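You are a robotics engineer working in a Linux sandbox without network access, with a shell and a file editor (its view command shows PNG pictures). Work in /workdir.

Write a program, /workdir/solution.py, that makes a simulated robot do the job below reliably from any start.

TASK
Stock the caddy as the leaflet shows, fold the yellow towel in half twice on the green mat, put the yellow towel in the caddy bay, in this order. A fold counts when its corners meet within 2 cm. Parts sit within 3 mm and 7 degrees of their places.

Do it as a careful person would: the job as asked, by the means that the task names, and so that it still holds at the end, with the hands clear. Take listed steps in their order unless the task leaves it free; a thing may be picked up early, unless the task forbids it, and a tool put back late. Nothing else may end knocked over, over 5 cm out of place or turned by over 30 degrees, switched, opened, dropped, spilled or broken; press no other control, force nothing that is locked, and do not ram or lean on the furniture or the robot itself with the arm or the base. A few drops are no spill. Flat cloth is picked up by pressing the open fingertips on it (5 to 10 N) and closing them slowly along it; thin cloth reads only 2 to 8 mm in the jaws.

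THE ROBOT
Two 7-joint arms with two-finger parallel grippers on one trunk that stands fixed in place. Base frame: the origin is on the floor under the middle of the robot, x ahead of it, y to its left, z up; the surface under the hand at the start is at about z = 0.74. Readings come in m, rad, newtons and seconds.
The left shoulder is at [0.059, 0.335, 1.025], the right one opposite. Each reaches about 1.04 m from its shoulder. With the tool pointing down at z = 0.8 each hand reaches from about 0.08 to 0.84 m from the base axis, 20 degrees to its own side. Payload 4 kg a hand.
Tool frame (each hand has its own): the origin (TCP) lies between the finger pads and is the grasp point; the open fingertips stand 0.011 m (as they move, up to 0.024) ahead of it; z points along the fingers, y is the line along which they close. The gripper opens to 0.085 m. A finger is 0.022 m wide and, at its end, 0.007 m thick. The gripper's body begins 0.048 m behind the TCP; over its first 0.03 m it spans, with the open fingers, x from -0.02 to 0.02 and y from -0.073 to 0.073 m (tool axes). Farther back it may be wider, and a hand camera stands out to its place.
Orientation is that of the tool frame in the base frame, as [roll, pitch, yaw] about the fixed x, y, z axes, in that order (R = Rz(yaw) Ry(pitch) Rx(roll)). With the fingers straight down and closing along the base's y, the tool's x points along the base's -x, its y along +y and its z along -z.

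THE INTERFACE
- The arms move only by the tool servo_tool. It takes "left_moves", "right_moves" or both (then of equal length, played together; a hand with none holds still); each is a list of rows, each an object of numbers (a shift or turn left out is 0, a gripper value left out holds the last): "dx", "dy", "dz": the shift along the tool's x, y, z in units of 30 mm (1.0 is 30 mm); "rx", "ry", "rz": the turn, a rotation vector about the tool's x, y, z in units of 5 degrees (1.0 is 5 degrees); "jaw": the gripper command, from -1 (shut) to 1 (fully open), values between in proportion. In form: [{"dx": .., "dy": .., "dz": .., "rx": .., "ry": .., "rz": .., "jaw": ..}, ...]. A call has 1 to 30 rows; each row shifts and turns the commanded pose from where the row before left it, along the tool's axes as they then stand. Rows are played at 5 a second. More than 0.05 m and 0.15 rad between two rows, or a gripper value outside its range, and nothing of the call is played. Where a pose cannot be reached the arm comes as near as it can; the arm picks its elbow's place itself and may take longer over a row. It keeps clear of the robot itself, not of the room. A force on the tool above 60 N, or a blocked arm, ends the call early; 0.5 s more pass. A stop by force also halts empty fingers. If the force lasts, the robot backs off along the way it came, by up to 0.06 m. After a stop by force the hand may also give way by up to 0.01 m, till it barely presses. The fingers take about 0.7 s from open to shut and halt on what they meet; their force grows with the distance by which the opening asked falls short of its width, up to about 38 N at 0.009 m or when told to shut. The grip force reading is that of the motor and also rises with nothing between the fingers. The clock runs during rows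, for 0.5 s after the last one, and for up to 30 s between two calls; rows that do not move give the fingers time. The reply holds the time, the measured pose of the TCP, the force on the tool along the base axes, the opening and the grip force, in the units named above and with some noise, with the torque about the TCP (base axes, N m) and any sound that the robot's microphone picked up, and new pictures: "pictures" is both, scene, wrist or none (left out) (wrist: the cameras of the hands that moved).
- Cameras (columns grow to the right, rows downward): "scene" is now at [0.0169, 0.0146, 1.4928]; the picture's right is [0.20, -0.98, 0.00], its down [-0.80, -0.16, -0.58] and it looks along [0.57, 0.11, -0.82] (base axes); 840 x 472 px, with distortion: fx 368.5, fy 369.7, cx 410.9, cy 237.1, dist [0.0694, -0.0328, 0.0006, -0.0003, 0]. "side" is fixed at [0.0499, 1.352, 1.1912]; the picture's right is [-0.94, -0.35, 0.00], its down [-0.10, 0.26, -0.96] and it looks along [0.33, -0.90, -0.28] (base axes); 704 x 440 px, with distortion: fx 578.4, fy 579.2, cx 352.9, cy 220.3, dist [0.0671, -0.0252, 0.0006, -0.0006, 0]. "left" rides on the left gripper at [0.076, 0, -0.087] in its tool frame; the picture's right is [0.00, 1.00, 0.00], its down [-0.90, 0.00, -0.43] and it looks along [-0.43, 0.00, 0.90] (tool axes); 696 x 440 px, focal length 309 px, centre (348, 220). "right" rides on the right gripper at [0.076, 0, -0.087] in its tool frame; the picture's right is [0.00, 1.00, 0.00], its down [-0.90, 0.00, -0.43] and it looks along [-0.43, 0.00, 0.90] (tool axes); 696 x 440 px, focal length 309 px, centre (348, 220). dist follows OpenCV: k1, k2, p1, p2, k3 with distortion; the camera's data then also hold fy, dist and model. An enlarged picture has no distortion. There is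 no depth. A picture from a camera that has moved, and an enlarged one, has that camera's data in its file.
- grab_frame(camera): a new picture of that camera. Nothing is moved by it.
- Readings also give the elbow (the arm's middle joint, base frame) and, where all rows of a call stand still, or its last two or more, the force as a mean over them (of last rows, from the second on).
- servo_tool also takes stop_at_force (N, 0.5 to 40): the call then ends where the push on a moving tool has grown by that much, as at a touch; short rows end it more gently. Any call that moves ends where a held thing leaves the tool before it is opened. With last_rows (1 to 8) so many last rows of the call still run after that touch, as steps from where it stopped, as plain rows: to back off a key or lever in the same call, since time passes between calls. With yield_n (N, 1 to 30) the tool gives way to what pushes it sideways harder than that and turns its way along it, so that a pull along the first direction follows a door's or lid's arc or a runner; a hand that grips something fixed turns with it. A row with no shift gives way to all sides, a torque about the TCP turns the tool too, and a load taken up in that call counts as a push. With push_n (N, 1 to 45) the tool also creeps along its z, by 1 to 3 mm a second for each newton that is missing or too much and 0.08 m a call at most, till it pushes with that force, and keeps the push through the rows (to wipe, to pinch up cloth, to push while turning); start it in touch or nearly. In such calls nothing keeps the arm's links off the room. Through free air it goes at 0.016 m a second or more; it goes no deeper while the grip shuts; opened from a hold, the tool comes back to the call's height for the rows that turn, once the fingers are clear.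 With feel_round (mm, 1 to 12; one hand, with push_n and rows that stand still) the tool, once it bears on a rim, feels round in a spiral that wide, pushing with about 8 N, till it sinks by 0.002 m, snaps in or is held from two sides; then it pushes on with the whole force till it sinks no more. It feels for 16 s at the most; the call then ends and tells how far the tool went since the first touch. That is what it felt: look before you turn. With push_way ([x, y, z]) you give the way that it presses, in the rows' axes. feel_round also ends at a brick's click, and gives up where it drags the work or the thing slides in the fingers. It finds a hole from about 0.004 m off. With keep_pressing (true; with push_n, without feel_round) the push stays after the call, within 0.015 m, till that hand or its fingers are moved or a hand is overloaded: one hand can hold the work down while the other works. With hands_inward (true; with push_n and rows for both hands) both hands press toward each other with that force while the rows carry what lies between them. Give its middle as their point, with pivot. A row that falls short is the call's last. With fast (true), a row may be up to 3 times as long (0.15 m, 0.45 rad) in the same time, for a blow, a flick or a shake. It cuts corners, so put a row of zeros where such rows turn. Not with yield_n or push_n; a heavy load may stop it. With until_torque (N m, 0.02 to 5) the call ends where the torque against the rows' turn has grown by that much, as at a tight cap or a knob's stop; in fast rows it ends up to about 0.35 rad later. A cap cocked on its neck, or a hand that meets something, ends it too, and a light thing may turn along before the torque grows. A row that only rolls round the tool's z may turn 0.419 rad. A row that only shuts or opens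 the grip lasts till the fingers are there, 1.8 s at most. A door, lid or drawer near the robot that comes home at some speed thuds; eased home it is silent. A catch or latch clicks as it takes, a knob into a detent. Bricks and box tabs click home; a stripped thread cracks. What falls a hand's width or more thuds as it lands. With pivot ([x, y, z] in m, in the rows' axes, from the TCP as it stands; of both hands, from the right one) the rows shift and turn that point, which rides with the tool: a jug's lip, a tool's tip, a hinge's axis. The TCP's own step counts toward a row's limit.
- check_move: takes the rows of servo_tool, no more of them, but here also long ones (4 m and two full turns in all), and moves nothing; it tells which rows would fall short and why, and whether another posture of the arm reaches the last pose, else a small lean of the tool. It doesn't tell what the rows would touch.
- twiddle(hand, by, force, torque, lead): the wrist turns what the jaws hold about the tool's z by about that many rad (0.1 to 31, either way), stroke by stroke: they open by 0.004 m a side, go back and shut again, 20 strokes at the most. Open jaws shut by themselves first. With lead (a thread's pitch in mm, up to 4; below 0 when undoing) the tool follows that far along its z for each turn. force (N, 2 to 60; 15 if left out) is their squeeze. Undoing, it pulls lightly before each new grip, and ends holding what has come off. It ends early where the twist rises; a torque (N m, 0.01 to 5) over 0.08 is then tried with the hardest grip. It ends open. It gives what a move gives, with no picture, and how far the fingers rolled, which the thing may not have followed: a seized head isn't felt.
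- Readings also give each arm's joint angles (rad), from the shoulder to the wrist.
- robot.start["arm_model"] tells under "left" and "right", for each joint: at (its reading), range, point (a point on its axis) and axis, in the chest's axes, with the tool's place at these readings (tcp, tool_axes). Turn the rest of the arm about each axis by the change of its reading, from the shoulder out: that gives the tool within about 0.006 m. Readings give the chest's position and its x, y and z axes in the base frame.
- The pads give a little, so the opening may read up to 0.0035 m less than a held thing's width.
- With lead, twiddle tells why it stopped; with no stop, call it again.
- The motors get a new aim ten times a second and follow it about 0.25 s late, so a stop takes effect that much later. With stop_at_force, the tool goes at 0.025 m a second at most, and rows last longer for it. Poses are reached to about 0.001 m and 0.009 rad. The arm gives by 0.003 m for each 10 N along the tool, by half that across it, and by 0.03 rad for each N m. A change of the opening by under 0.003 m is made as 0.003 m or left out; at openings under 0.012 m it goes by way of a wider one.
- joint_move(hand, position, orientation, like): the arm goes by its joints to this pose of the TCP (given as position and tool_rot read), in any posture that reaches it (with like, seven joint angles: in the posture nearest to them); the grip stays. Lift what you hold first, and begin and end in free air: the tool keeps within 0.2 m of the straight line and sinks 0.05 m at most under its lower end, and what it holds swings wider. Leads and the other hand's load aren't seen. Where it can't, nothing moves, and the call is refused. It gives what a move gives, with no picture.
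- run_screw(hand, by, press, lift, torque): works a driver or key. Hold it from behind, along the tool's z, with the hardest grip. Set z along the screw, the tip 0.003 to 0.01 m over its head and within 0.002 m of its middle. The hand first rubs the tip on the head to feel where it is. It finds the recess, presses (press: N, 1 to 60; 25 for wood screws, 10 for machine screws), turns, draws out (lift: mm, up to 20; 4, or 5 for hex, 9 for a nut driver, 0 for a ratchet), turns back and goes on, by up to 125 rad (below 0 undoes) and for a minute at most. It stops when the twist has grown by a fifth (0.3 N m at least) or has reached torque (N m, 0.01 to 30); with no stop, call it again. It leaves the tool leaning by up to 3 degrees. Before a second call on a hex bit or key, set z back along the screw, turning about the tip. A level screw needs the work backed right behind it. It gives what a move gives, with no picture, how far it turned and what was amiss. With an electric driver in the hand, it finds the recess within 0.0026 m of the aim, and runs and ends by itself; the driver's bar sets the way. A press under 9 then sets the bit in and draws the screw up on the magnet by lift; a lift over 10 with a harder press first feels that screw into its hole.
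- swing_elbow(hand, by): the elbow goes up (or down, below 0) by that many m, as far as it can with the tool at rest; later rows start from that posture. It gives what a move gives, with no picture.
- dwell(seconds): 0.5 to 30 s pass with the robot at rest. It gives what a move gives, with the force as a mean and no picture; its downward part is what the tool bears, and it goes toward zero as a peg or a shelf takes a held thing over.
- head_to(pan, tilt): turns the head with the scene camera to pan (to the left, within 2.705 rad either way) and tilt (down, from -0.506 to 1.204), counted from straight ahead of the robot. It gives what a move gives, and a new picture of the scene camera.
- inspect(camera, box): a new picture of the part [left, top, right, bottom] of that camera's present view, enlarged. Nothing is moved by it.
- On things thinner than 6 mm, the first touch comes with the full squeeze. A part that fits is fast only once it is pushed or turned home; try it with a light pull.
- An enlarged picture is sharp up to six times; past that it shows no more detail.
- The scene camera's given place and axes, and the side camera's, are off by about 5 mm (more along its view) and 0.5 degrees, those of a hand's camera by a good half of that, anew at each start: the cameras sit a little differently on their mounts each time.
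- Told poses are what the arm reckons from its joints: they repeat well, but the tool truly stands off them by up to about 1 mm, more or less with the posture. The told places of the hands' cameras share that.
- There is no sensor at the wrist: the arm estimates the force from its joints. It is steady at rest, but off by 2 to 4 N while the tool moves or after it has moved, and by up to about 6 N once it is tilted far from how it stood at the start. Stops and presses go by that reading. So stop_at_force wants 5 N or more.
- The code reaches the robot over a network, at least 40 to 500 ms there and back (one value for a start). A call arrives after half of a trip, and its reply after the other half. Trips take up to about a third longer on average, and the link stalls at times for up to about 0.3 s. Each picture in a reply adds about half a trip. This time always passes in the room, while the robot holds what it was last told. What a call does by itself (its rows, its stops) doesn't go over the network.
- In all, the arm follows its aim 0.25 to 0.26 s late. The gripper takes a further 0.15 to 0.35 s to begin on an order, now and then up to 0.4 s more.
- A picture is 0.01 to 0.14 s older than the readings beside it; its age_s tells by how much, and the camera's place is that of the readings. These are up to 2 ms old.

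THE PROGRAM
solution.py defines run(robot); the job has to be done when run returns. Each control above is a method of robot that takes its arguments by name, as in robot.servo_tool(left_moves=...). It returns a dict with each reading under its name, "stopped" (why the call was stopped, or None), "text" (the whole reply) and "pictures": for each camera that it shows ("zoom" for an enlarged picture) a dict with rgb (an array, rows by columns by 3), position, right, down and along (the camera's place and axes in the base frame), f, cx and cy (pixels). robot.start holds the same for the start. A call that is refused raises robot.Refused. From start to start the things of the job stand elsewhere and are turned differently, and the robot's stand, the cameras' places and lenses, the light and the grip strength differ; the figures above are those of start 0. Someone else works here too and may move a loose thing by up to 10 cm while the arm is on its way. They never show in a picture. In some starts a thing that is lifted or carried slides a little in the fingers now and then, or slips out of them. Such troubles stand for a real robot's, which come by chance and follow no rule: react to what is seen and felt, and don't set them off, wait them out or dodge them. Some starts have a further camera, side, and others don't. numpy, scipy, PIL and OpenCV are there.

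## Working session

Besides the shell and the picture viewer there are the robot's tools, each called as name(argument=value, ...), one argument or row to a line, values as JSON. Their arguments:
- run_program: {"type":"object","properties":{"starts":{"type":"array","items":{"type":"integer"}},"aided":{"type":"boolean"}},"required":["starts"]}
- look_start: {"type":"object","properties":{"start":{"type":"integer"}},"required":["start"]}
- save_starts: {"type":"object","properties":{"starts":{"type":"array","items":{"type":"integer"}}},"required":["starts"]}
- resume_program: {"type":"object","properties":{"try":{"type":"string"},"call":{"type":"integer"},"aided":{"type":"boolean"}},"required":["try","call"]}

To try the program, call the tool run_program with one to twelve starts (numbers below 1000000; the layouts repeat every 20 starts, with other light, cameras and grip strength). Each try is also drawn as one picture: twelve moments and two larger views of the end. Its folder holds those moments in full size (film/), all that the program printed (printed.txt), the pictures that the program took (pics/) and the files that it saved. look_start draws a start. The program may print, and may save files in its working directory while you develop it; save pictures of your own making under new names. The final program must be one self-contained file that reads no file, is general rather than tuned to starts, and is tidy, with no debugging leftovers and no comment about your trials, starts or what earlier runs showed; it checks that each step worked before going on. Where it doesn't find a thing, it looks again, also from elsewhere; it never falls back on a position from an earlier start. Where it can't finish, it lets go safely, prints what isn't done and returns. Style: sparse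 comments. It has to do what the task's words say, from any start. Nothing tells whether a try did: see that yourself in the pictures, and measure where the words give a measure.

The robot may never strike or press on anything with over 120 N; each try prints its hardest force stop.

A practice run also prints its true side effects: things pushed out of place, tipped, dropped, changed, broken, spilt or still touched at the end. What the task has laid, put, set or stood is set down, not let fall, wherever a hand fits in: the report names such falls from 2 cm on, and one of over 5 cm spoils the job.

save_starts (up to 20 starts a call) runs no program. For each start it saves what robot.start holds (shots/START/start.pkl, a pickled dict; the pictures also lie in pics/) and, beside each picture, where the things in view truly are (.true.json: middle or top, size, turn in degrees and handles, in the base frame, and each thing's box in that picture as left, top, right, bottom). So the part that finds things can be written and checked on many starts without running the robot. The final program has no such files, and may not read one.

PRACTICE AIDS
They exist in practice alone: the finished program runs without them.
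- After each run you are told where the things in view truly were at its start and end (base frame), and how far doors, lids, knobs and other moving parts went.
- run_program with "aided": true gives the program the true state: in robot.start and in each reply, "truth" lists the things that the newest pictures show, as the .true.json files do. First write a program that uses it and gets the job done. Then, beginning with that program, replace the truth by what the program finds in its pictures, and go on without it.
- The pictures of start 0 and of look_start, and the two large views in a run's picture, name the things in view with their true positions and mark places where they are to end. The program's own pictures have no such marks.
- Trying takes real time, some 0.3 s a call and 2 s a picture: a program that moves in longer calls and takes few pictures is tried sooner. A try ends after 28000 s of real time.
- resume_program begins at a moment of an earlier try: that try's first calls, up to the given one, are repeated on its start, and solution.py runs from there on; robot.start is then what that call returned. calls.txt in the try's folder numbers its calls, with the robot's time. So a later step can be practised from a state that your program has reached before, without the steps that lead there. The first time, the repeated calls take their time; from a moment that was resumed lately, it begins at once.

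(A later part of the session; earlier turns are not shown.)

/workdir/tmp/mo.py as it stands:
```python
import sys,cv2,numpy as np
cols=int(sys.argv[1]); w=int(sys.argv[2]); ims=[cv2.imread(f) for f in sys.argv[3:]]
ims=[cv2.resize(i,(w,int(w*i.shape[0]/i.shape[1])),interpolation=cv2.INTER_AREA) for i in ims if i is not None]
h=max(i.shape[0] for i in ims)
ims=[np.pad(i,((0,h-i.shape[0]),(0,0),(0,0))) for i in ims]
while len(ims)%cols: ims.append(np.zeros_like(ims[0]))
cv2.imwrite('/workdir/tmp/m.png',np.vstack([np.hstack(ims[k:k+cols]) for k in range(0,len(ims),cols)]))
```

```bash
cd /workdir; ls runs/095_start34 runs/095_start34/pics | head -80; cat runs/095_start34/calls.txt | cut -c1-160 | sed -n 1,90p
```

```text
runs/095_start34:
calls.txt
film
film.png
log.txt
pics
printed.txt
solution.py

runs/095_start34/pics:
000_left.json
000_left.png
000_right.json
000_right.png
000_scene.json
000_scene.png
000_side.json
000_side.png
001_scene.json
001_scene.png
002_scene.json
002_scene.png
006_left.json
006_left.png
009_left.json
009_left.png
011_left.json
011_left.png
015_right.json
015_right.png
018_right.json
018_right.png
020_right.json
020_right.png
023_right.json
023_right.png
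025_right.json
025_right.png
027_right.json
027_right.png
030_right.json
030_right.png
032_right.json
032_right.png
044_right.json
044_right.png
047_right.json
047_right.png
049_right.json
049_right.png
052_right.json
052_right.png
054_right.json
054_right.png
057_right.json
057_right.png
059_right.json
059_right.png
066_right.json
066_right.png
072_right.json
072_right.png
074_right.json
074_right.png
076_right.json
076_right.png
083_right.json
083_right.png
089_right.json
089_right.png
091_right.json
091_right.png
093_right.json
093_right.png
103_right.json
103_right.png
105_right.json
105_right.png
108_right.json
108_right.png
1 0.1 s grab_frame
2 0.2 s grab_frame
3 5.5 s servo_tool
4 8.3 s servo_tool
5 8.3 s grab_frame
6 11.8 s servo_tool
7 11.8 s grab_frame
8 15.1 s servo_tool
9 15.2 s grab_frame
10 18.5 s servo_tool
11 21.3 s servo_tool
12 21.4 s grab_frame
13 24.6 s servo_tool
14 24.8 s grab_frame
15 28.1 s servo_tool
16 28.1 s grab_frame
17 34.5 s servo_tool
18 34.5 s grab_frame
19 36.2 s servo_tool
20 36.3 s grab_frame
21 38.1 s servo_tool
22 38.2 s grab_frame
23 50.8 s servo_tool
24 50.9 s grab_frame
25 52.6 s servo_tool
26 52.6 s grab_frame
27 54.3 s servo_tool
28 56.1 s servo_tool
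29 57.5 s servo_tool
30 59.2 s servo_tool
31 61.0 s servo_tool
32 62.9 s servo_tool
33 64.5 s servo_tool
34 65.7 s servo_tool
35 67.6 s servo_tool
36 67.7 s grab_frame
37 69.1 s servo_tool
38 69.2 s grab_frame
39 73.2 s servo_tool
40 73.3 s grab_frame
41 74.9 s servo_tool
42 75.0 s grab_frame
43 76.8 s servo_tool
44 76.9 s grab_frame
45 90.0 s servo_tool
46 90.0 s grab_frame
47 91.7 s servo_tool
48 91.8 s grab_frame
49 93.6 s servo_tool
50 95.5 s servo_tool
51 96.8 s servo_tool
52 101.2 s servo_tool
53 101.3 s grab_frame
54 102.1 s servo_tool
55 104.9 s servo_tool
56 106.1 s servo_tool
57 107.7 s servo_tool
58 107.7 s grab_frame
59 110.2 s servo_tool
60 110.3 s grab_frame
61 111.9 s servo_tool
62 112.0 s grab_frame
63 113.6 s servo_tool
64 115.5 s servo_tool
65 116.9 s servo_tool
66 119.8 s servo_tool
67 119.9 s grab_frame
68 120.7 s servo_tool
69 123.3 s servo_tool
70 125.0 s servo_tool
71 126.6 s servo_tool
72 126.7 s grab_frame
73 130.1 s servo_tool
74 130.2 s grab_frame
75 132.6 s servo_tool
76 132.7 s grab_frame
77 134.4 s servo_tool
78 136.2 s servo_tool
79 138.3 s servo_tool
80 139.4 s servo_tool
81 141.0 s servo_tool
82 142.8 s servo_tool
83 147.6 s servo_tool
84 147.6 s grab_frame
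85 150.0 s servo_tool
86 150.1 s grab_frame
87 151.9 s servo_tool
88 152.0 s grab_frame
89 164.1 s servo_tool
90 164.2 s grab_frame
```

```bash
cd /workdir; sed -n 90,140p runs/095_start34/calls.txt | tr '\n' ';'; echo; cat runs/095_start34/printed.txt | tail -20 | cut -c1-300; echo; sed -n 22,60p runs/095_start39/calls.txt | tr '\n' ';'; ls runs/095_start39/film; ls runs/095_start34/pics | grep png | tail -40 | tr '\n' ' '; echo;  ls runs/095_start39/pics | grep png | tr '\n' ' '; cat exp/dbg.py | sed -n 1,80p
```

```text
90 164.2 s grab_frame;91 166.0 s servo_tool;92 166.1 s grab_frame;93 167.8 s servo_tool;94 169.6 s servo_tool;95 171.0 s servo_tool;96 172.3 s servo_tool;97 173.9 s servo_tool;98 176.1 s servo_tool;99 177.7 s servo_tool;100 178.9 s servo_tool;101 181.3 s servo_tool;102 181.4 s grab_frame;103 182.9 s servo_tool;104 182.9 s grab_frame;105 187.0 s servo_tool;106 187.1 s grab_frame;107 188.7 s servo_tool;108 188.8 s grab_frame;109 190.6 s servo_tool;110 190.7 s grab_frame;111 200.0 s servo_tool;112 200.1 s grab_frame;113 201.8 s servo_tool;114 201.9 s grab_frame;115 203.8 s servo_tool;116 203.8 s grab_frame;117 226.4 s servo_tool;118 226.5 s grab_frame;119 228.1 s servo_tool;120 228.2 s grab_frame;121 230.1 s servo_tool;122 230.1 s grab_frame;123 263.1 s servo_tool;124 263.2 s grab_frame;125 265.6 s servo_tool;126 265.7 s grab_frame;127 267.5 s servo_tool;128 267.6 s grab_frame;129 276.8 s servo_tool;130 276.9 s grab_frame;131 278.5 s servo_tool;132 278.6 s grab_frame;133 280.5 s servo_tool;134 280.5 s grab_frame;135 303.0 s servo_tool;136 303.1 s grab_frame;137 304.7 s servo_tool;138 304.8 s grab_frame;139 306.7 s servo_tool;140 306.7 s grab_frame;
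Not done: stocking the caddy, folding the towel and putting it in the bay, the last check (the stabilizer bottle could not be stocked).

22 47.7 s grab_frame;23 49.6 s servo_tool;24 49.7 s grab_frame;25 61.8 s servo_tool;26 61.9 s grab_frame;27 63.6 s servo_tool;28 63.8 s grab_frame;29 65.5 s servo_tool;30 67.2 s servo_tool;31 68.6 s servo_tool;32 70.5 s servo_tool;33 72.3 s servo_tool;34 73.9 s servo_tool;35 75.6 s servo_tool;36 76.8 s servo_tool;37 79.4 s servo_tool;38 79.5 s grab_frame;39 81.0 s servo_tool;40 81.1 s grab_frame;41 85.3 s servo_tool;42 85.5 s grab_frame;43 87.4 s servo_tool;44 87.5 s grab_frame;45 89.5 s servo_tool;46 89.6 s grab_frame;47 101.6 s servo_tool;48 101.7 s grab_frame;49 103.7 s servo_tool;50 103.8 s grab_frame;51 105.9 s servo_tool;52 106.0 s grab_frame;53 130.3 s servo_tool;54 130.4 s grab_frame;55 132.2 s servo_tool;56 132.3 s grab_frame;57 134.3 s servo_tool;58 134.5 s grab_frame;59 168.2 s servo_tool;60 168.3 s grab_frame;00_0s.png
01_7s.png
02_29s.png
03_62s.png
04_79s.png
05_130s.png
06_189s.png
07_273s.png
08_356s.png
09_479s.png
10_593s.png
11_670s.png
140_right.png 143_right.png 145_right.png 147_right.png 150_right.png 152_right.png 154_right.png 156_right.png 159_right.png 161_right.png 164_right.png 166_right.png 168_right.png 171_right.png 173_right.png 175_right.png 177_right.png 179_right.png 181_right.png 184_right.png 186_right.png 188_right.png 191_right.png 193_right.png 195_right.png 197_right.png 199_right.png 201_right.png 204_right.png 206_right.png 208_right.png 211_right.png 213_right.png 215_right.png 217_right.png 219_right.png 221_right.png 224_right.png 226_right.png 228_right.png 
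000_left.png 000_right.png 000_scene.png 000_side.png 001_scene.png 002_scene.png 009_left.png 012_left.png 014_left.png 018_right.png 021_right.png 023_right.png 026_right.png 028_right.png 030_right.png 033_right.png 035_right.png 048_right.png 050_right.png 053_right.png 055_right.png 057_right.png 060_right.png 062_right.png 064_right.png 067_right.png 069_right.png 071_right.png 074_right.png 076_right.png 082_right.png 087_right.png 090_right.png 092_right.png 094_right.png 097_right.png 099_right.png 101_right.png 104_right.png 106_right.png 108_right.png 111_right.png 113_right.png 115_right.png 118_right.png 120_right.png 122_right.png 125_right.png 127_right.png 129_right.png 132_right.png 134_right.png 136_right.png 138_right.png 140_right.png 142_right.png 145_right.png 147_right.png 149_right.png 152_right.png 154_right.png 156_right.png 158_right.png 160_right.png 162_right.png 165_right.png 167_right.png 169_right.png 172_right.png 174_right.png 176_right.png 178_right.png 180_right.png 182_right.png 185_right.png 187_right.png 189_right.png 192_right.png 194_right.png 196_right.png 198_right.png 200_right.png 202_right.png 205_right.png 207_right.png 209_right.png 

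def log(*a):
    import re
    with open("log.txt", "a") as f:
        print(re.sub(r"np.float64\(([^)]*)\)", r"\1", " ".join(map(str, a))).split("; the commanded")[0], file=f)


def thing(b, name):
    for t in b.state.get("truth", []):
        if t["name"] == name:
            return t


def towel(b):
    return thing(b, "yellow towel")


def mm(v):
    return np.round(np.asarray(v, float) * 1000).astype(int).tolist()


def show(b, tag="", hands=HANDS):
    s = b.state
    log(tag, "t", s["clock"], (s.get("stopped") or "")[:70])
    for h in hands:
        y, l = yaw_lean(b.rot(h))
        log("   ", h, mm(s[h + "_position"]), "yaw %.0f lean %.0f" % (np.degrees(y), np.degrees(norm(l))), "F", s[h + "_force"], "w", s[h + "_gripper_width"], "g", s[h + "_grasp_force"])
    t = towel(b)
    if t:
        log("    towel", mm(t["own_corners"]), t["lies_open"], t["top_z"])


def snap(b, name, reply, cam):
    cv2.imwrite(name + ".jpg", reply["pictures"][cam]["rgb"][:, :, ::-1])


STARTS = {0: [0.508, 0.193, 1.005], 1: [0.45, 0.095, 1.029], 2: [0.453, 0.084, 1.061], 3: [0.452, 0.084, 1.046], 4: [0.527, 0.132, 0.983], 5: [0.376, 0.025, 1.019], 6: [0.446, 0.108, 1.071], 7: [0.416, 0.197, 1.076], 8: [0.447, 0.108, 1.051], 9: [0.376, 0.011, 0.992], 10: [0.437, 0.143, 1.067], 11: [0.449, 0.097, 1.047], 12: [0.454, 0.074, 1.091], 13: [0.52, 0.159, 1.017], 14: [0.455, 0.068, 1.055], 15: [0.451, 0.093, 1.083], 16: [0.514, 0.176, 1.03], 17: [0.505, 0.2, 1.036], 18: [0.375, 0.033, 1.035], 19: [0.449, 0.097, 1.035]}


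def which(robot):
    return min(STARTS, key=lambda k: norm(np.subtract(STARTS[k], robot.start["left_position"])))


def drawing(name, v, c, marks=()):
    im = v.sample(c.plan.points)[:, :, ::-1].copy()
    for p in marks:
        cv2.circle(im, tuple(map(int, c.plan.cell(p))), 5, (255, 0, 0), 2)
    im = im[::-1, ::-1].copy()
    n = c.plan.n - 1
    for i, q in c.tips():
        p = (n - c.plan.cell(c.rim[i])).astype(int)
        cv2.circle(im, tuple(map(int, p)), 3, (0, 0, 255), 1)
        cv2.putText(im, '%d' % (q * 100), (int(p[0]) + 4, int(p[1])), 0, 0.45, (255, 255, 255), 1)
    im = im[50:-50, 50:-50].copy()
    cv2.putText(im, '%.2f' % (c.area / .09), (320, 16), 0, 0.6, (255, 255, 255), 2)
    cv2.imwrite(name + ".jpg", im)


_note = Body.note


def note(self, reply):
    for line in reply.get("text", "").split("\n"):
        if not line.startswith(("clock", "left_", "right_", "chest", "head", "left joints", "right joints", "taken")) and "times; it has" not in line and "stops so far" not in line and line:
            log("      >", reply.get("clock"), line[:260])
    return _note(self, reply)


Body.note = note


def report(b):
    ts = b.state.get("truth", [])
    c = thing(b, "tractor caddy")
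    if c:
        pose = np.r_[c["centre"][:2], np.radians(c["yaw"] + 90)]
        for t in ts:
            if "foot_top_z" in t and t is not c:
                d = local(pose, np.array(t["centre"][:2])) - HOLES[:, :2]
```

View /workdir/runs/095_start39/film.png

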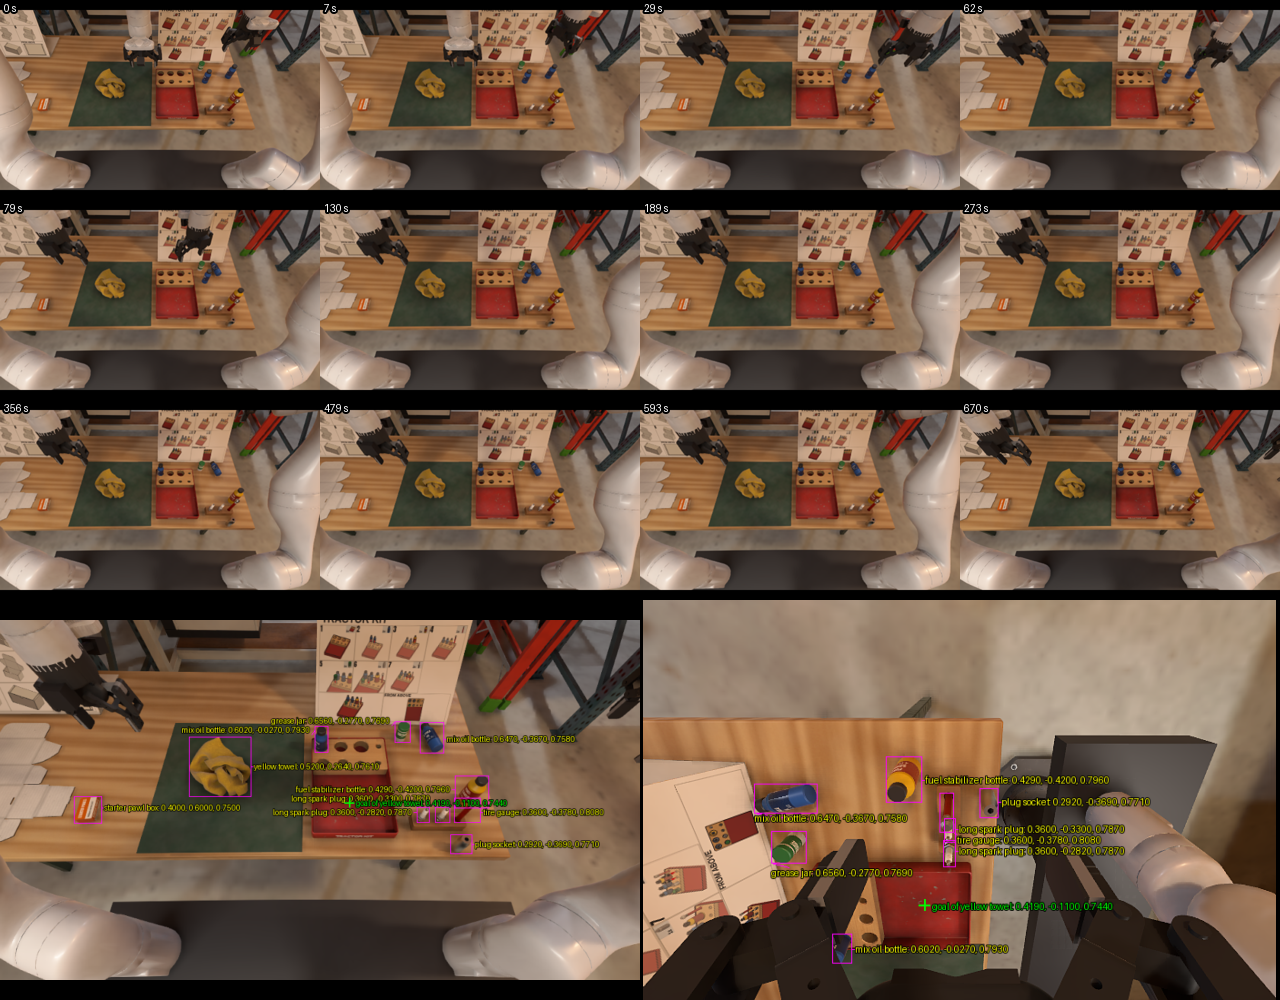

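```bash
cd /workdir; for f in $(grep -l "^== " runs/*/log.txt); do n=$(grep -c "^== " $f); k=$(awk '/^== /{p=$0} /^STEP/{s++} /left the tool/{ if (s<2) print p " | " $0}' $f | grep "right hand" | head -4 | sed 's/\[\[.*\]\]//; s/stopped in//; s/the held thing left the tool//' | tr '\n' ';' | tr -s ' '); echo "$f $n $k"; done | awk '{print}' | cut -c1-230
```

```text
runs/019_start20/log.txt 8 
runs/019_start21/log.txt 8 
runs/019_start22/log.txt 8 
runs/019_start23/log.txt 8 
runs/019_start24/log.txt 8 
runs/019_start25/log.txt 8 == 1 oil lean 0 yaws [170. 240.] gaps [22, 16] | > 57.0 row 6 (right hand): ; the commanded pose is now the measured one;== 1 oil lean 0 yaws [170. 240.] gaps [22, 16] | up 57.0 row 6 (right hand): ; [65
runs/019_start26/log.txt 8 
runs/019_start27/log.txt 8 
runs/019_start28/log.txt 8 
runs/019_start29/log.txt 8 
runs/019_start30/log.txt 8 
runs/019_start31/log.txt 8 
runs/020_start32/log.txt 8 
runs/020_start33/log.txt 8 
runs/040_start0/log.txt 6 
runs/040_start1/log.txt 8 
runs/040_start10/log.txt 8 
runs/040_start11/log.txt 8 
runs/040_start2/log.txt 8 
runs/040_start3/log.txt 8 
runs/040_start4/log.txt 8 
runs/040_start5/log.txt 8 
runs/040_start6/log.txt 8 == 7 spark plug 194.2 | > 496.8 row 23 (right hand): ;
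runs/040_start7/log.txt 3 
runs/040_start8/log.txt 8 
runs/040_start9/log.txt 8 
runs/095_start34/log.txt 5 == 0 oil bottle 38.1 | > 59.2 row 5 (right hand): ;== 2 stabilizer bottle 151.9 | > 172.3 row 4 (right hand): ;
runs/095_start35/log.txt 8 
runs/095_start36/log.txt 8 
runs/095_start37/log.txt 8 
runs/095_start38/log.txt 8 
runs/095_start39/log.txt 2 == 0 oil bottle 49.6 | > 70.5 row 7 (right hand): ;
runs/095_start40/log.txt 9 
runs/095_start41/log.txt 8 
runs/095_start42/log.txt 8 
runs/095_start43/log.txt 8 
runs/095_start44/log.txt 8 
runs/095_start45/log.txt 8 
```

```bash
cd /workdir; for s in 040_start0 040_start7 095_start40 019_start25; do echo "#### $s"; grep -v "holes\|stands" runs/$s/log.txt | head -48 | cut -c1-170 | grep -n -B3 -A6 "up 0.0[0-2]\|UNF\|thud\|left the\|Trace\|up 0.030" | head -30; done; grep -n "^==\|STEP\|shut\|up \|top \|near " runs/095_start40/log.txt | head -60 | cut -c1-100 | awk 'NR<30'
```

```text
#### 040_start0
28-== 5 plug socket 170.3 [[-160.0, 6.0], [140.0, 6.0]]
29-   top plug socket [322, -196] 0.00
30-   near [ 315.3 -194.9] 0.00 0.00
31:UNFINISHED the plug socket is not in the caddy
32-   gaps end [((0, 3), [74, 51, 0]), ((1, 2), [-14, 6, 9])]
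#### 040_start7
14-   top stabilizer bottle [526, -339] 0.21
15-   near [ 526.3 -339.2] 0.27 0.15
16-   shut 0.0421 [-0.3  0.3  0.7] [0, 1, 0]
17:UNFINISHED the stabilizer bottle is not in the caddy
18-   gaps end [((0, 3), [129, 22, 1]), ((1, 2), [2, -16, 11])]
#### 095_start40
25-   top tire gauge [460, -278] 0.21
26-   near [ 459.8 -277.6] 0.37 0.25
27-   shut 0.0129 [ 0.1 -0.2  0.1] [1, 0, 1]
28:   up 0.0129
29-   in [0, 0, 1] [-0.6 -0.3  6.1] 0.0129
30-== 4 grease jar 147.8 [[-170.0, 0.0], [-160.0, 0.0]]
31-   top grease jar [554, -246] 0.24
32-   near [ 553.8 -245.6] 0.38 0.24
33-   shut 0.0336 [0.9 0.3 1.3] [-1, 0, 1]
34-   up 0.0336
--
37-   top plug socket [409, -164] 0.19
38-   near [ 409.3 -163.6] 0.29 0.18
39-   shut 0.0267 [-0.6 -0.9  0.1] [0, 0, -1]
40:   up 0.0213
41-      > 183.3 stopped in row 3 (right hand): the force on the tool changed by as much as was asked
42-== 5 plug socket 195.3 [[-160.0, 11.0], [140.0, 11.0]]
43-   top plug socket [408, -164] 0.18
44-   near [ 407.9 -163.4] 0.29 0.18
45-   shut 0.0264 [ 0.6 -1.8  1.8] [0, 0, 0]
46:   up 0.0264
47-   in [1, 0, 0] [ 0.2 -0.6  5. ] 0.0264
48-== 6 spark plug 222.4 [[-120.0, 0.0], [-150.0, 0.0]]
#### 019_start25
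9-== 1 oil lean 0 yaws [170. 240.] gaps [22, 16]
10-at 54.1  [654, -512, 803] F [-0.1, -0.3, 0.4] w 0.0541 ([-1, -1, 14], 'tilt', 0, 'yaw', 44.0, 0.74)
11-shut 55.3  [653, -512, 803] F [-0.9, 0.0, -0.4] w 0.0358 ([0, 0, 14], 'tilt', 0, 'yaw', 44.0, 0.74)
12:      > 57.0 stopped in row 6 (right hand): the held thing left the tool; the commanded pose is now the measured one
13:up 57.0 stopped in row 6 (right hand): the held thing left the tool; [653, -511, 929] F [-1.3, 1.2, -0.1] w 0.0 ([52, 37, 171], 'tilt', 90, 'yaw', 46.0, 0.739)
14-over 60.7  [598, -188, 844] F [0.6, -1.5, 0.8] w 0.0 ([97, 93, 86], 'tilt', 90, 'yaw', -17.0, 0.737)
15-in 63.0  [596, -189, 805] F [-1.1, 0.9, 0.5] w 0.0 ([98, 94, 47], 'tilt', 90, 'yaw', -17.0, 0.737)
16-left at [252, 59] [0.737, 0.778] tilt 90 yaw -17.0 caddy [0, 0, 0] -90.0
17-== 2 stab lean 0 yaws [170. 240.] gaps [108, 17]
18-at 71.4  [558, -399, 810] F [-0.9, 0.5, -1.1] w 0.0602 ([1, -1, 15], 'tilt', 0, 'yaw', 6.0, 0.74)
19-shut 74.1  [558, -399, 811] F [-1.0, 0.6, -1.5] w 0.0419 ([1, 0, 15], 'tilt', 0, 'yaw', 5.0, 0.74)
2:STEP 32.5
4:== 0 oil bottle 44.5 [[-170.0, 11.0], [-150.0, 11.0]]
5:   top oil bottle [643, -260] 0.20
6:   near [ 643.  -259.8] 0.29 0.19
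7:   shut 0.0357 [-0.6 -2.1  1.4] [0, 0, 0]
8:   up 0.0357
12:== 1 oil bottle 77.2 [[-170.0, 6.0], [-120.0, 6.0]]
13:   top oil bottle [756, -238] 0.18
14:   near [ 755.8 -238.3] 0.27 0.19
15:   shut 0.0357 [ 0.5 -0.7  0.5] [-1, 0, 0]
16:   up 0.0357
21:== 2 stabilizer bottle 99.8 [[-150.0, 11.0], [-130.0, 11.0]]
22:   top stabilizer bottle [403, -227] 0.20
23:   near [ 402.5 -226.8] 0.24 0.13
24:   shut 0.0417 [-0.4 -0.2 -0.4] [0, 0, 0]
25:   up 0.0417
30:== 3 tire gauge 124.2 [[-120.0, 0.0], [-100.0, 0.0]]
31:   top tire gauge [460, -278] 0.21
32:   near [ 459.8 -277.6] 0.37 0.25
33:   shut 0.0129 [ 0.1 -0.2  0.1] [1, 0, 1]
34:   up 0.0129
38:== 4 grease jar 147.8 [[-170.0, 0.0], [-160.0, 0.0]]
39:   top grease jar [554, -246] 0.24
40:   near [ 553.8 -245.6] 0.38 0.24
41:   shut 0.0336 [0.9 0.3 1.3] [-1, 0, 1]
42:   up 0.0336
46:== 5 plug socket 170.4 [[-160.0, 11.0], [140.0, 11.0]]
47:   top plug socket [409, -164] 0.19
48:   near [ 409.3 -163.6] 0.29 0.18
```

```bash
cd /workdir; python3 tmp/mo.py 3 520 runs/095_start34/film/0[3-8]*.png; ls runs/095_start34/film
```

```text
00_0s.png
01_6s.png
02_34s.png
03_63s.png
04_95s.png
05_114s.png
06_143s.png
07_174s.png
08_263s.png
09_339s.png
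10_483s.png
11_554s.png
```

View /workdir/tmp/m.png

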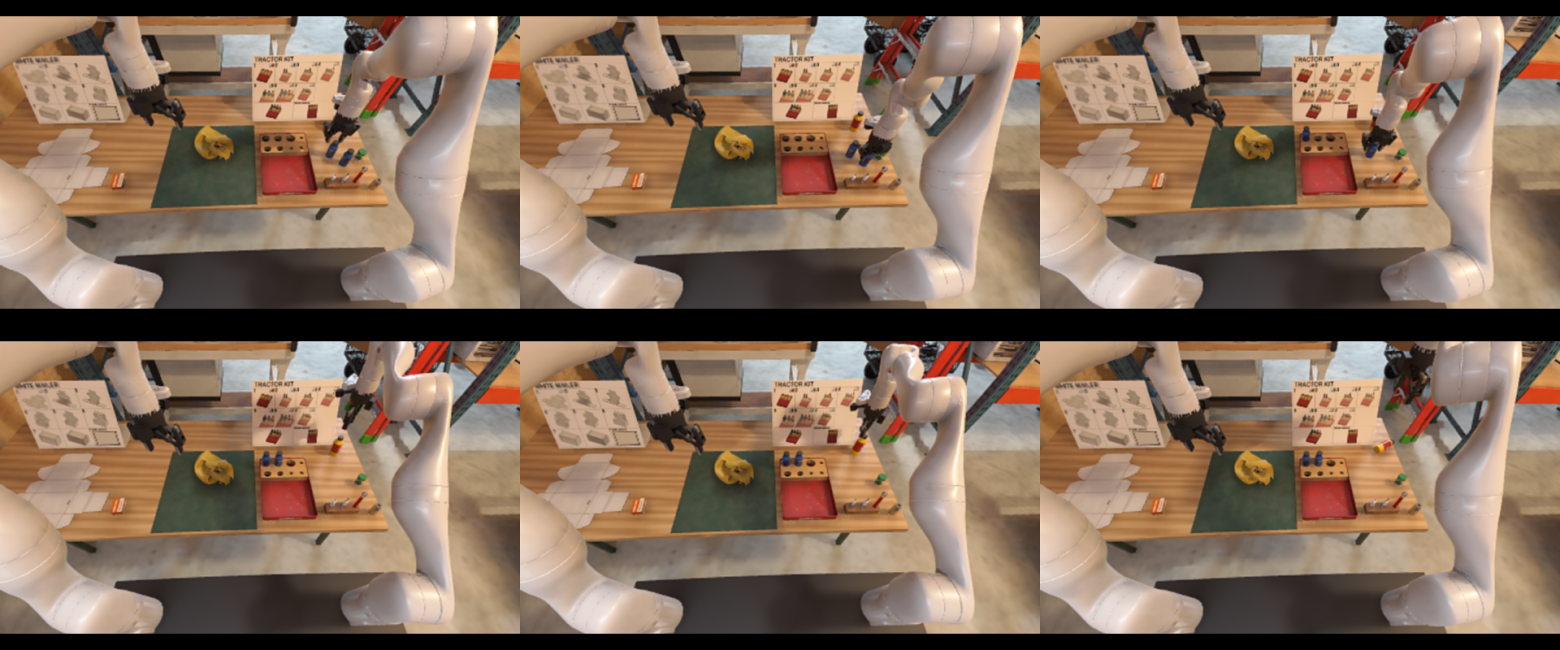

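```bash
cd /workdir; sed -n 1,380p src/towel.py
```

```text
X, Y = np.eye(2)
SHUT_TIP = 0.024
BITE = 0.042
LEANS = sorted((l for l in np.mgrid[-1.12:1.13:0.07, -1.12:1.13:0.07].reshape(2, -1).T if norm(l) < 1.13), key=norm)
SIDE_LEANS = np.array([0, 0.05, -0.05, 0.1, -0.1, 0.15, -0.15, 0.2, -0.2, 0.3, -0.3, 0.45, -0.45, 0.6, -0.6, 0.8, -0.8])


class Lost(Exception):
    """The towel left a hand, or the hands could not follow."""


class Grip:
    """A pinch with one fingertip set down at xy and the other w farther along closing.

    Level fingertips on the cloth take the top layer alone. Tilted, the first one ploughs in from outside an edge and takes every layer.
    """

    def __init__(self, xy, closing, w, tilt=0.0):
        self.xy, self.closing, self.w, self.tilt = xy, closing, w, tilt

    def pose(self):
        R = down(self.yaw, self.tilt * self.closing + self.side * heading(self.yaw))
        across = R[:, 1] * np.sign(R[:2, 1] @ self.closing)
        return at(self.xy, MAT + 0.0065 * self.tilt + 0.011 * abs(np.sin(self.side))) + self.w / 2 * across - tip(self.w) * R[:, 2], R

    def heeled(self, w, height, dip=0.004):
        """The pose at opening w with the second fingertip at this height, and the first one lower by up to dip."""
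        R = down(self.yaw, dip / (w + 0.007) * self.closing + self.side * heading(self.yaw))
        across = R[:, 1] * np.sign(R[:2, 1] @ self.closing)
        return at(self.xy + self.w * self.closing, MAT + height + 0.011 * abs(np.sin(self.side))) - w / 2 * across - tip(w) * R[:, 2], R

    def ways(self, hand, posts, swing=0.0, cost=0.0, side_cost=1.0):
        """Copies for each yaw and side lean in which the hand can pinch so and then turn by swing."""
        found = []
        for yaw in bearing(self.closing) + np.array([1, -1]) * np.pi / 2:
            r = roll(hand, self.xy, yaw)
            if abs(r) > 2.7 or abs(r + swing) > 2.7 - 0.3 * min(abs(swing), 1):
                continue
            for side in SIDE_LEANS:
                way = copy.copy(self)
                way.yaw, way.side, way.cost = yaw, side, cost + side_cost * abs(side) + 0.02 * abs(r) + max(0, abs(r) - 2.4)
                p, R = way.pose()
                if in_reach(hand, p, R, 0.02) and in_reach(hand, p + 0.07 * UP, R, 0.02) and gap_to_posts(hand_balls(p, R, self.w), posts) > 0.005:
                    way.balls = np.r_[hand_balls(p, R, self.w), arm_balls(hand, p, R)]
                    found.append(way)
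        return found


def best_pair(lefts, rights, gap=0.025):
    """The cheapest grips that keep the two arms apart, and their cost."""
    for f, g in sorted(itertools.product(lefts, rights), key=lambda t: t[0].cost + t[1].cost)[:2000]:
        if gap_between(f.balls, g.balls) > gap:
            return {"left": f, "right": g}, f.cost + g.cost
    return None, np.inf


def foot(cloth, grip, tip_xy):
    """Where the first fingertip goes for a grip at this tip of the outline."""
    if grip.tilt:
        return cloth.edge_before(tip_xy + 0.014 * grip.inward, grip.closing) - 0.005 * grip.closing
    return cloth.foothold(tip_xy, grip.closing, grip.w) - grip.w / 2 * grip.closing


def tip_grips(cloth, i, closing, slack, on_top, hand, posts, swing=0.0):
    """Ways to pinch point i of the outline, closing up to slack off this direction."""
    found = []
    for off in np.radians(np.arange(-90, 91, 15)):
        grip = Grip(None, heading(bearing(closing) + off), BITE, 0.0 if on_top else 0.06)
        if abs(off) < slack and grip.closing @ cloth.inward(i) > 0.3:
            grip.tip, grip.inward = cloth.rim[i], cloth.inward(i)
            grip.xy = foot(cloth, grip, grip.tip)
            found += grip.ways(hand, posts, swing, 0.5 * abs(off), 0.4 if on_top else 1.0)
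    return found


def posture(hand, xy, height, yaw, posts, lean=(0.0, 0.0)):
    """The pose with the shut fingertips here, leaning by as little as reach and the things on the table ask."""
    for extra in LEANS + LEANS[:1]:
        R = down(yaw, extra + lean)
        p = at(xy, MAT + height + 0.011 * np.sin(norm(extra))) - SHUT_TIP * R[:, 2]
        if in_reach(hand, p, R) and gap_to_posts(hand_balls(p, R, 0.02)[4:], posts) > 0.012:
            break
    return p, R


class Bar:
    """Both hands with the towel between them, as the ends of a level bar that points from the right hand to the left."""

    def __init__(self, job):
        self.job, self.posts, self.tilt = job, job.posts(), 0.0
        self.measure()
        self.yaws = {h: yaw_lean(job.rot(h))[0] - self.angle for h in HANDS}

    def measure(self):
        left, right = (self.job.fingertips(h)[:2] for h in HANDS)
        self.middle, self.length, self.angle = (left + right) / 2, norm(left - right), bearing(left - right)

    def poses(self, xy, height, angle, length, tilt):
        for apart, way in itertools.product(np.arange(0, 0.6, 0.05), (unit(heading(angle) + Y), Y)):
            poses = {h: posture(h, xy + s * length / 2 * heading(angle), height, self.yaws[h] + angle, self.posts, tilt * left_of(heading(angle)) - s * apart * way)
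                     for h, s in zip(HANDS, (1, -1))}
            self.clear = all(gap_between(*(np.r_[hand_balls(p + z * UP, R, 0.02), arm_balls(h, p + z * UP, R)] for h, (p, R) in poses.items())) > gap
                             for z, gap in ((0, 0.02), (0.05, 0.01)))
            if self.clear:
                break
        return poses

    def go(self, *stops, angle=None, length=None, tilt=None, speed=0.12, strict=True, **options):
        """Through these stops, each a middle and a height over the mat; angle, length and the hands' tilt change on the way to the first."""
        self.measure()
        now = np.r_[self.middle, self.job.fingertips("left")[2] - MAT, self.angle, self.length, self.tilt]
        angle, length, self.tilt = self.angle + (0 if angle is None else wrap(angle - self.angle)), length or self.length, tilt or self.tilt
        steps = []
        for xy, height in stops:
            goal = np.r_[xy, height, angle, length, self.tilt]
            n = int(max(norm((goal - now)[:3]) / 0.1, norm((goal - now)[3:]) / 0.3)) + 1
            steps += [self.poses(q[:2], *q[2:]) for q in np.linspace(now, goal, n + 1)[1:]]
            now = goal
        self.job.go({h: [s[h] for s in steps] for h in HANDS}, speed, **options)
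        self.measure()
        short = not options and max(norm(self.job.pos(h) - steps[-1][h][0]) for h in HANDS) > 0.01
        if strict and (short or not all(map(self.job.holds_cloth, HANDS))):
            log("LOST", short, [self.job.width(h) for h in HANDS], [(mm(self.job.pos(h)), mm(self.job.pos(h) - steps[-1][h][0]), self.job.force(h), yaw_lean(steps[-1][h][1]), yaw_lean(self.job.rot(h))) for h in HANDS], self.job.state["text"][:200])
            raise Lost

    def lay(self, end, way, drop, graze, low, angle, speed=0.08, strict=True, tilt=None, sink=0.022):
        """Draws the cloth, which hangs by drop, down along way until the fingertips are at end; first its tail skims along for graze."""
        for graze in np.linspace(graze, min(graze, 0.09), 5):
            start = end - (drop - sink + graze) * way
            self.poses(start, drop + 0.006, angle, self.length, tilt or 0.0)
            if self.clear:
                break
        self.go((start, drop + 0.03), angle=angle, tilt=tilt, speed=speed + 0.02, strict=strict)
        self.go((start, drop + 0.006), (start + graze * way, drop - sink), (end - 0.03 * way, low + 0.022), (end, low), speed=speed, strict=strict)


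class Spreader(Bench):
    """Gets the towel to lie flat on the mat."""

    def fingertips(self, hand):
        return self.pos(hand) + SHUT_TIP * self.rot(hand)[:, 2]

    def holds_cloth(self, hand):
        return self.jaw[hand] < -0.99 and self.width(hand) > 0.0003

    def aside(self, hand):
        p = np.array([min(self.mat[0], 0.45), self.mat[1] + 0.45 * np.sign(SHOULDER[hand][1]), 1.05])
        return p, down(outward(hand, p) + np.pi)

    def make_room(self, hand):
        other = HANDS[hand == "left"]
        if norm(self.pos(other) - self.aside(other)[0]) > 0.02:
            self.go({other: [self.leaning(other, at(self.pos(other), max(self.pos(other)[2], 0.96))), self.aside(other)]}, speed=0.24)

    def survey_towel(self, middle):
        way = heading(outward("left", middle))
        if min(self.pos(h)[2] for h in HANDS) < 0.9:
            self.rise(HANDS)
        self.go({"left": [(at(middle - 0.125 * way, 1.16), down(bearing(-way), 0.42 * way), MAX_OPEN)], "right": [(*self.aside("right"), 0.04)]}, speed=0.24)
        self.view = self.look("left")
        self.green = mat_colour(self.view, self.mat, self.green)
        return self.cloth_in(self.view, Plan(middle, 0.36, 0.0015, MAT + 0.003))

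    def look_in_bay(self):
        bay = at(placed(self.caddy, BAY), FLOOR)
        self.park("right")
        self.fly("left", *eye_pose("left", bay, outward("left", bay) + np.pi, 0.3, -0.06), MAX_OPEN)
        self.view = self.look("left")
        return self.cloth_in(self.view, Plan(bay, 0.2, 0.001, MAT + 0.006))

    def find_towel(self):
        """Looks in the caddy and round the mat."""
        for shift in (None, (0, 0), (0, 0.2), (0.1, 0), (-0.1, 0)):
            cloth = self.look_in_bay() if shift is None else self.survey_towel(self.mat + shift)
            if cloth.area > 0.1 * AREA:
                return cloth
        raise Unfinished("the towel was not found")

    def cloth_in(self, view, plan, within=True):
        return Cloth(yellow(view, plan, self.mat, mat_colour(view, self.mat, self.green), within), plan)

    def close_look(self, hand, xy, half):
        return self.cloth_in(self.look(hand), Plan(xy, half, 0.001, MAT + 0.002))

    def layers(self, hand, view, xy, across=(0, 0)):
        """The outlines of the whole towel and of its top layer near xy, from an enlarged part of this view; across narrows it to a lane."""
        size = np.array(view.rgb.shape[1::-1])
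        half = np.clip(0.085 * view.K[0, 0] / norm(view.pos - at(xy, MAT)) / size[0], 1 / 12, 0.49) * size
        middle = np.clip(view.project(at(xy, MAT)), half, size - half)
        box = [int(v) for v in np.r_[middle - half, middle + half]]
        zoomed = View(self.note(self.robot.inspect(camera=hand, box=box))["pictures"]["zoom"]).corrected(self.mount[hand])
        plan = Plan(xy, 0.065, 0.0005, MAT + 0.004)
        whole = self.cloth_in(zoomed, plan, np.abs((plan.points[..., :2] - xy) @ across) < 0.019)
        top = whole.found and top_layer(zoomed, whole)
        layer_picture(self, zoomed, whole, top)
        if not (top and top.found):
            raise Lost
        return whole, top

    def hover(self, grips, w=None):
        poses = {h: grip.pose() for h, grip in grips.items()}
        high = {h: at(p[:2] + 0.06 * (len(grips) - 1) * np.sign(SHOULDER[h][1]) * Y, 0.95) for h, (p, R) in poses.items()}
        self.go({h: [(high[h], reaching(h, high[h], *yaw_lean(R)), w or grips[h].w), (p + 0.07 * UP, R)] for h, (p, R) in poses.items()}, speed=0.22)
        if max(norm(self.pos(h) - p - 0.07 * UP) for h, (p, R) in poses.items()) > 0.006:
            log("NOT THERE")
            raise Lost

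    def gather(self, grips, to=0.014):
        """Presses the fingertips down and draws the cloth up into a ridge between them."""
        poses = {h: grip.pose() for h, grip in grips.items()}
        if self.go({h: [(p + 0.03 * UP, R), (p + 0.007 * UP,)] for h, (p, R) in poses.items()}, speed=0.1)["stopped"]:
            raise Lost
        rows = {}
        for h, grip in grips.items():
            shift = bool(grip.tilt) * (grip.w - to) / 2 * grip.closing
            step = dict(zip(("dx", "dy", "dz"), poses[h][1].T @ at(shift, 0) / 5 / 0.03))
            rows[h] = [{"jaw": self.jaw[h]}] * 4 + [dict(step, jaw=2 * w / MAX_OPEN - 1) for w in np.linspace(grip.w, to, 6)[1:]]
        self.play(rows, push_n=6 if any(grip.tilt for grip in grips.values()) else 7)
        log("   down", [round(1000 * (self.fingertips(h)[2] - MAT), 1) for h in grips], [round(self.force(h)[2], 1) for h in grips], [grips[h].side for h in grips])

    def nip(self, grips):
        self.go({h: [(self.pos(h) + z / 1000 * UP, None, 0.0) for z in (1, 1.5, 2, 2.5, 3, 3.5, 4, 6, 12, 20, 28)] for h in grips})
        self.check_hold(grips)

    def check_hold(self, grips):
        log("   pinched", [self.width(h) for h in grips])
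        if not all(map(self.holds_cloth, grips)):
            self.go({h: [(self.pos(h) - 0.02 * UP,)] for h in grips}, speed=0.1)
            self.let_go({h: -grip.closing for h, grip in grips.items()}, 0.02, 0.03)
            raise Lost

    def pinch(self, grips):
        self.gather(grips)
        self.nip(grips)

    def pinch_tips(self, grips, peel=False):
        self.hover(grips)
        for h, grip in grips.items():
            close = self.layers(h, self.look(h), grip.tip + 0.02 * grip.inward)[1] if peel else self.close_look(h, grip.tip, 0.1)
            found = [xy for xy in (close.farthest(-grip.inward, grip.tip, reach) for reach in (0.02, 0.05)) if xy is not None]
            if not found:
                log("NO TIP")
                self.let_go_at.append(grip.tip)
                raise Lost
            grip.xy = foot(close, grip, found[-1 if peel else 0])
        self.pinch(grips)

    def rise(self, hands):
        self.go({h: [self.leaning(h, at(self.pos(h)[:2] + k * np.sign(SHOULDER[h][1]) * Y, max(self.pos(h)[2], z))) for k, z in ((0.015, 0.88), (0.06, 0.96))] for h in hands})

    def let_go(self, ways, w, sweep):
        """Opens toward each hand's way and strokes on along it, so that the pinched ridge lies down flat."""
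        start = {h: self.pos(h) for h in ways}
        self.go({h: [(start[h] + at(way * w * k / 4, 0), None, w * k / 2) for k in (1, 2)] + [(None,)] * 2 for h, way in ways.items()})
        self.go({h: [self.leaning(h, start[h] + at(way * (w / 2 + k * sweep), z)) for k, z in ((1, 0), (1.3, 0.05))] for h, way in ways.items()}, speed=0.06)
        self.let_go_at = [p[:2] for p in start.values()]
        self.rise(ways)

    def shake_out(self, cloth, on_top, way=None):
        """Hangs the towel from one outlying point and draws it down across the mat, which leaves a corner at its tail."""
        tips = sorted(cloth.tips(), key=lambda t: -0.05 * t[1] - norm(cloth.rim[t[0]] - cloth.centre) - self.dice.normal(0, 0.01))
        tips = tips if way is None else [(np.argmax(cloth.rim @ way), 1.0)] + tips
        posts = self.posts()
        for i, _ in tips:
            grips = tip_grips(cloth, i, cloth.inward(i), 1.2, on_top, "left", posts)
            if grips:
                break
        else:
            raise Unfinished("the towel is out of reach")
        grip = min(grips, key=lambda g: g.cost)
        drawing("it%02d" % self.round, self.view, cloth, [grip.tip])
        if grip.tip[1] < self.mat[1] - 0.17:
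            self.park("right")
        self.pinch_tips({"left": grip})
        self.trail("left")

    def trail(self, hand):
        """Lifts what this hand holds and draws it down across the mat."""
        way, end = (unit((0.6, 0.8)), self.mat + (0.1, 0.186)) if hand == "left" else (-X, self.mat - (0.19, 0.06))
        posts, now = self.posts(), self.fingertips(hand)
        lift = [posture(hand, now, max(height, now[2] - MAT), yaw_lean(self.rot(hand))[0], posts) for height in (0.15, 0.4)]
        yaw = bearing(way) + np.pi / 2 if hand == "left" else -np.pi / 2
        path = [posture(hand, end - back * way, height, yaw, posts) for back, height in ((0.42, 0.46), (0.42, 0.42), (0.06, 0.07), (0, 0.01))]
        self.go({hand: lift + path[:1]})
        self.go({hand: path[1:]}, speed=0.12)
        self.let_go({hand: way}, 0.03, 0.02)

    def fetch(self, cloth):
        """Brings the towel back to the mat by a pinch in its midst."""
        spots, posts = cloth.plan.points[cloth.depth > 0.4 * cloth.depth.max()][::60, :2], self.posts()
        for xy in sorted(spots, key=lambda xy: norm(xy - cloth.centre) + self.dice.normal(0, 0.01)):
            ways = [way for closing in (X, Y) for way in Grip(xy - BITE / 2 * closing, closing, BITE).ways("left", posts)]
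            if ways:
                grips = {"left": min(ways, key=lambda way: way.cost)}
                self.park("right")
                self.hover(grips)
                self.pinch(grips)
                return self.trail("left")
        raise Unfinished("the towel is out of reach")

    def pair_grips(self, cloth, i, j, on_top):
        """The best grips at these two points of the outline and the way to lay the towel out from them, with their cost."""
        best = (np.inf, None, None)
        for ends, way in (((i, j), X), ((j, i), -X)):
            swing = wrap(np.pi / 2 - bearing(cloth.rim[ends[0]] - cloth.rim[ends[1]]))
            if abs(swing) < 2.0:
                closing = left_of(cloth.rim[j] - cloth.rim[i])
                grips, cost = best_pair(*(tip_grips(cloth, k, closing, 1.6, on_top(k), h, self.posts(), swing) for h, k in zip(HANDS, ends)))
                best = min(best, (0.04 * cost + 0.005 * abs(swing) + 0.025 * (way[0] < 0), grips, way), key=lambda b: b[0])
        return best

    def choose_pair(self, cloth):
        """Grips at two points that likely lie on one edge of the towel, the way to lay it, and whether these are its corners."""
        like = dict(cloth.tips())
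        pairs = [(i, j) for i in like for j in like if i != j]
        for i in [i for i in like if like[i] > 0.2]:
            after, before = cloth.legs(i)
            pairs += [(i, after), (before, i)]
        options = []
        for i, j in pairs:
            d, stray, q = norm(cloth.rim[i] - cloth.rim[j]), cloth.stray(i, j), [like.get(k, 0.0) for k in (i, j)]
            stale = sum(norm(cloth.rim[k] - xy) < 0.07 for k in (i, j) for xy in self.let_go_at)
            if d > 0.11 and (j - i) % len(cloth.rim) < len(cloth.rim) / 2:
                score = 0.12 * sum(np.sqrt(q)) + 0.5 * min(d, 0.62 - d) - (2 - 1.5 * np.sqrt(min(q))) * stray - 0.06 * stale
                score -= 3 * max(0, 0.285 - d) * (cloth.area > 0.62 * AREA)
                options.append((score + self.dice.normal(0, 0.002 * min(self.flips, 12)), i, j, cloth.area > 0.7 * AREA and 0.275 < d < 0.335 and stray < 0.015))

        def layered(k):
            return cloth.area < 0.6 * AREA and like.get(k, 0) > 0.2 and min(norm(cloth.rim[e] - cloth.rim[k]) for e in cloth.legs(k)) > 0.12

        best = (0.09, None, None, False)
        for score, i, j, clean in sorted(options)[::-1]:
            if score > best[0]:
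                cost, grips, way = self.pair_grips(cloth, i, j, layered)
                best = max(best, (score - cost, grips, way, clean), key=lambda b: b[0])
        log("   best %.3f" % best[0], best[2:])
        return best[1:]

    def lay_out(self, bar, way=X, length=None, drop=0.305):
        """Lays whatever hangs from the hands down along way."""
        x = self.mat[0]
        start, end = (max(x - 0.25, 0.28), min(x + 0.14, 0.77)) if way[0] > 0 else (min(x + 0.21, 0.83), x - 0.135)
        self.laid, self.ironed = way, []
        bar.go((bar.middle, 0.36), length=length, strict=False)
        bar.lay(np.array([end, self.mat[1] - 0.01]), way, drop, abs(end - start) - drop + 0.02, 0.006, np.pi / 2, 0.11, False)
        self.let_go({h: way for h in HANDS}, 0.016, 0.03)

    def spread(self, cloth, grips, way, taut, peel):
        self.pinch_tips(grips, peel)
        bar = Bar(self)
        extent = np.abs((cloth.rim - grips["left"].tip) @ left_of(unit(grips["left"].tip - grips["right"].tip))).max()
        bar.go((bar.middle, 0.16), (bar.middle, 0.36), length=bar.length - 0.004, speed=0.15)
        if not taut:
            bar.go((np.array([max(self.mat[0] - 0.19, 0.3), self.mat[1]]), 0.37), angle=np.pi / 2, speed=0.15)
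            bar.go((bar.middle, 0.37), length=0.44, stop_at_force=5)
            log("   taut", mm(bar.length))
        if cloth.area < 0.85 * AREA:
            extent = SIDES[int(not 0.298 < bar.length < 0.325)]
        self.lay_out(bar, way, bar.length - 0.006 * (not taut), np.clip(extent - 0.02, 0.278, 0.305))

    def iron(self, hand, grip):
        """One fingertip holds the cloth while the other strokes outward over the rim, which turns over whatever is folded in there."""
        pose = lambda w, height: grip.heeled(w, height, -0.0006)
        self.make_room(hand)
        if not self.fly(hand, *pose(0.012, 0.05), 0.012):
            raise Lost
        self.move(hand, *pose(0.012, 0.004), speed=0.08)
        self.go({hand: [(*pose(w, 0.004), w) for w in np.r_[[0.012] * 3, np.linspace(0.012, grip.w, 9)]] + [(None,)] * 2}, push_n=6)
        log("   ironed", hand, round(1000 * (self.pos(hand)[2] - tip(grip.w) - MAT), 1), round(self.force(hand)[2], 1), grip.side)
        above = self.pos(hand) + 0.05 * UP
        if self.move(hand, above, speed=0.1)["stopped"]:
            self.move(hand, above, speed=0.1)

    def smooth(self, cloth):
        """Irons out the corners where the outline stays short of them; False if there is nothing left to try."""
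        posts, done = self.posts(), []
        for lack, xy, out in cloth.lacks(self.laid):
            xy = cloth.lane(xy, out) if (0.009 if (xy - cloth.centre) @ self.laid > 0 else 0.016) < lack < 0.045 else None
```

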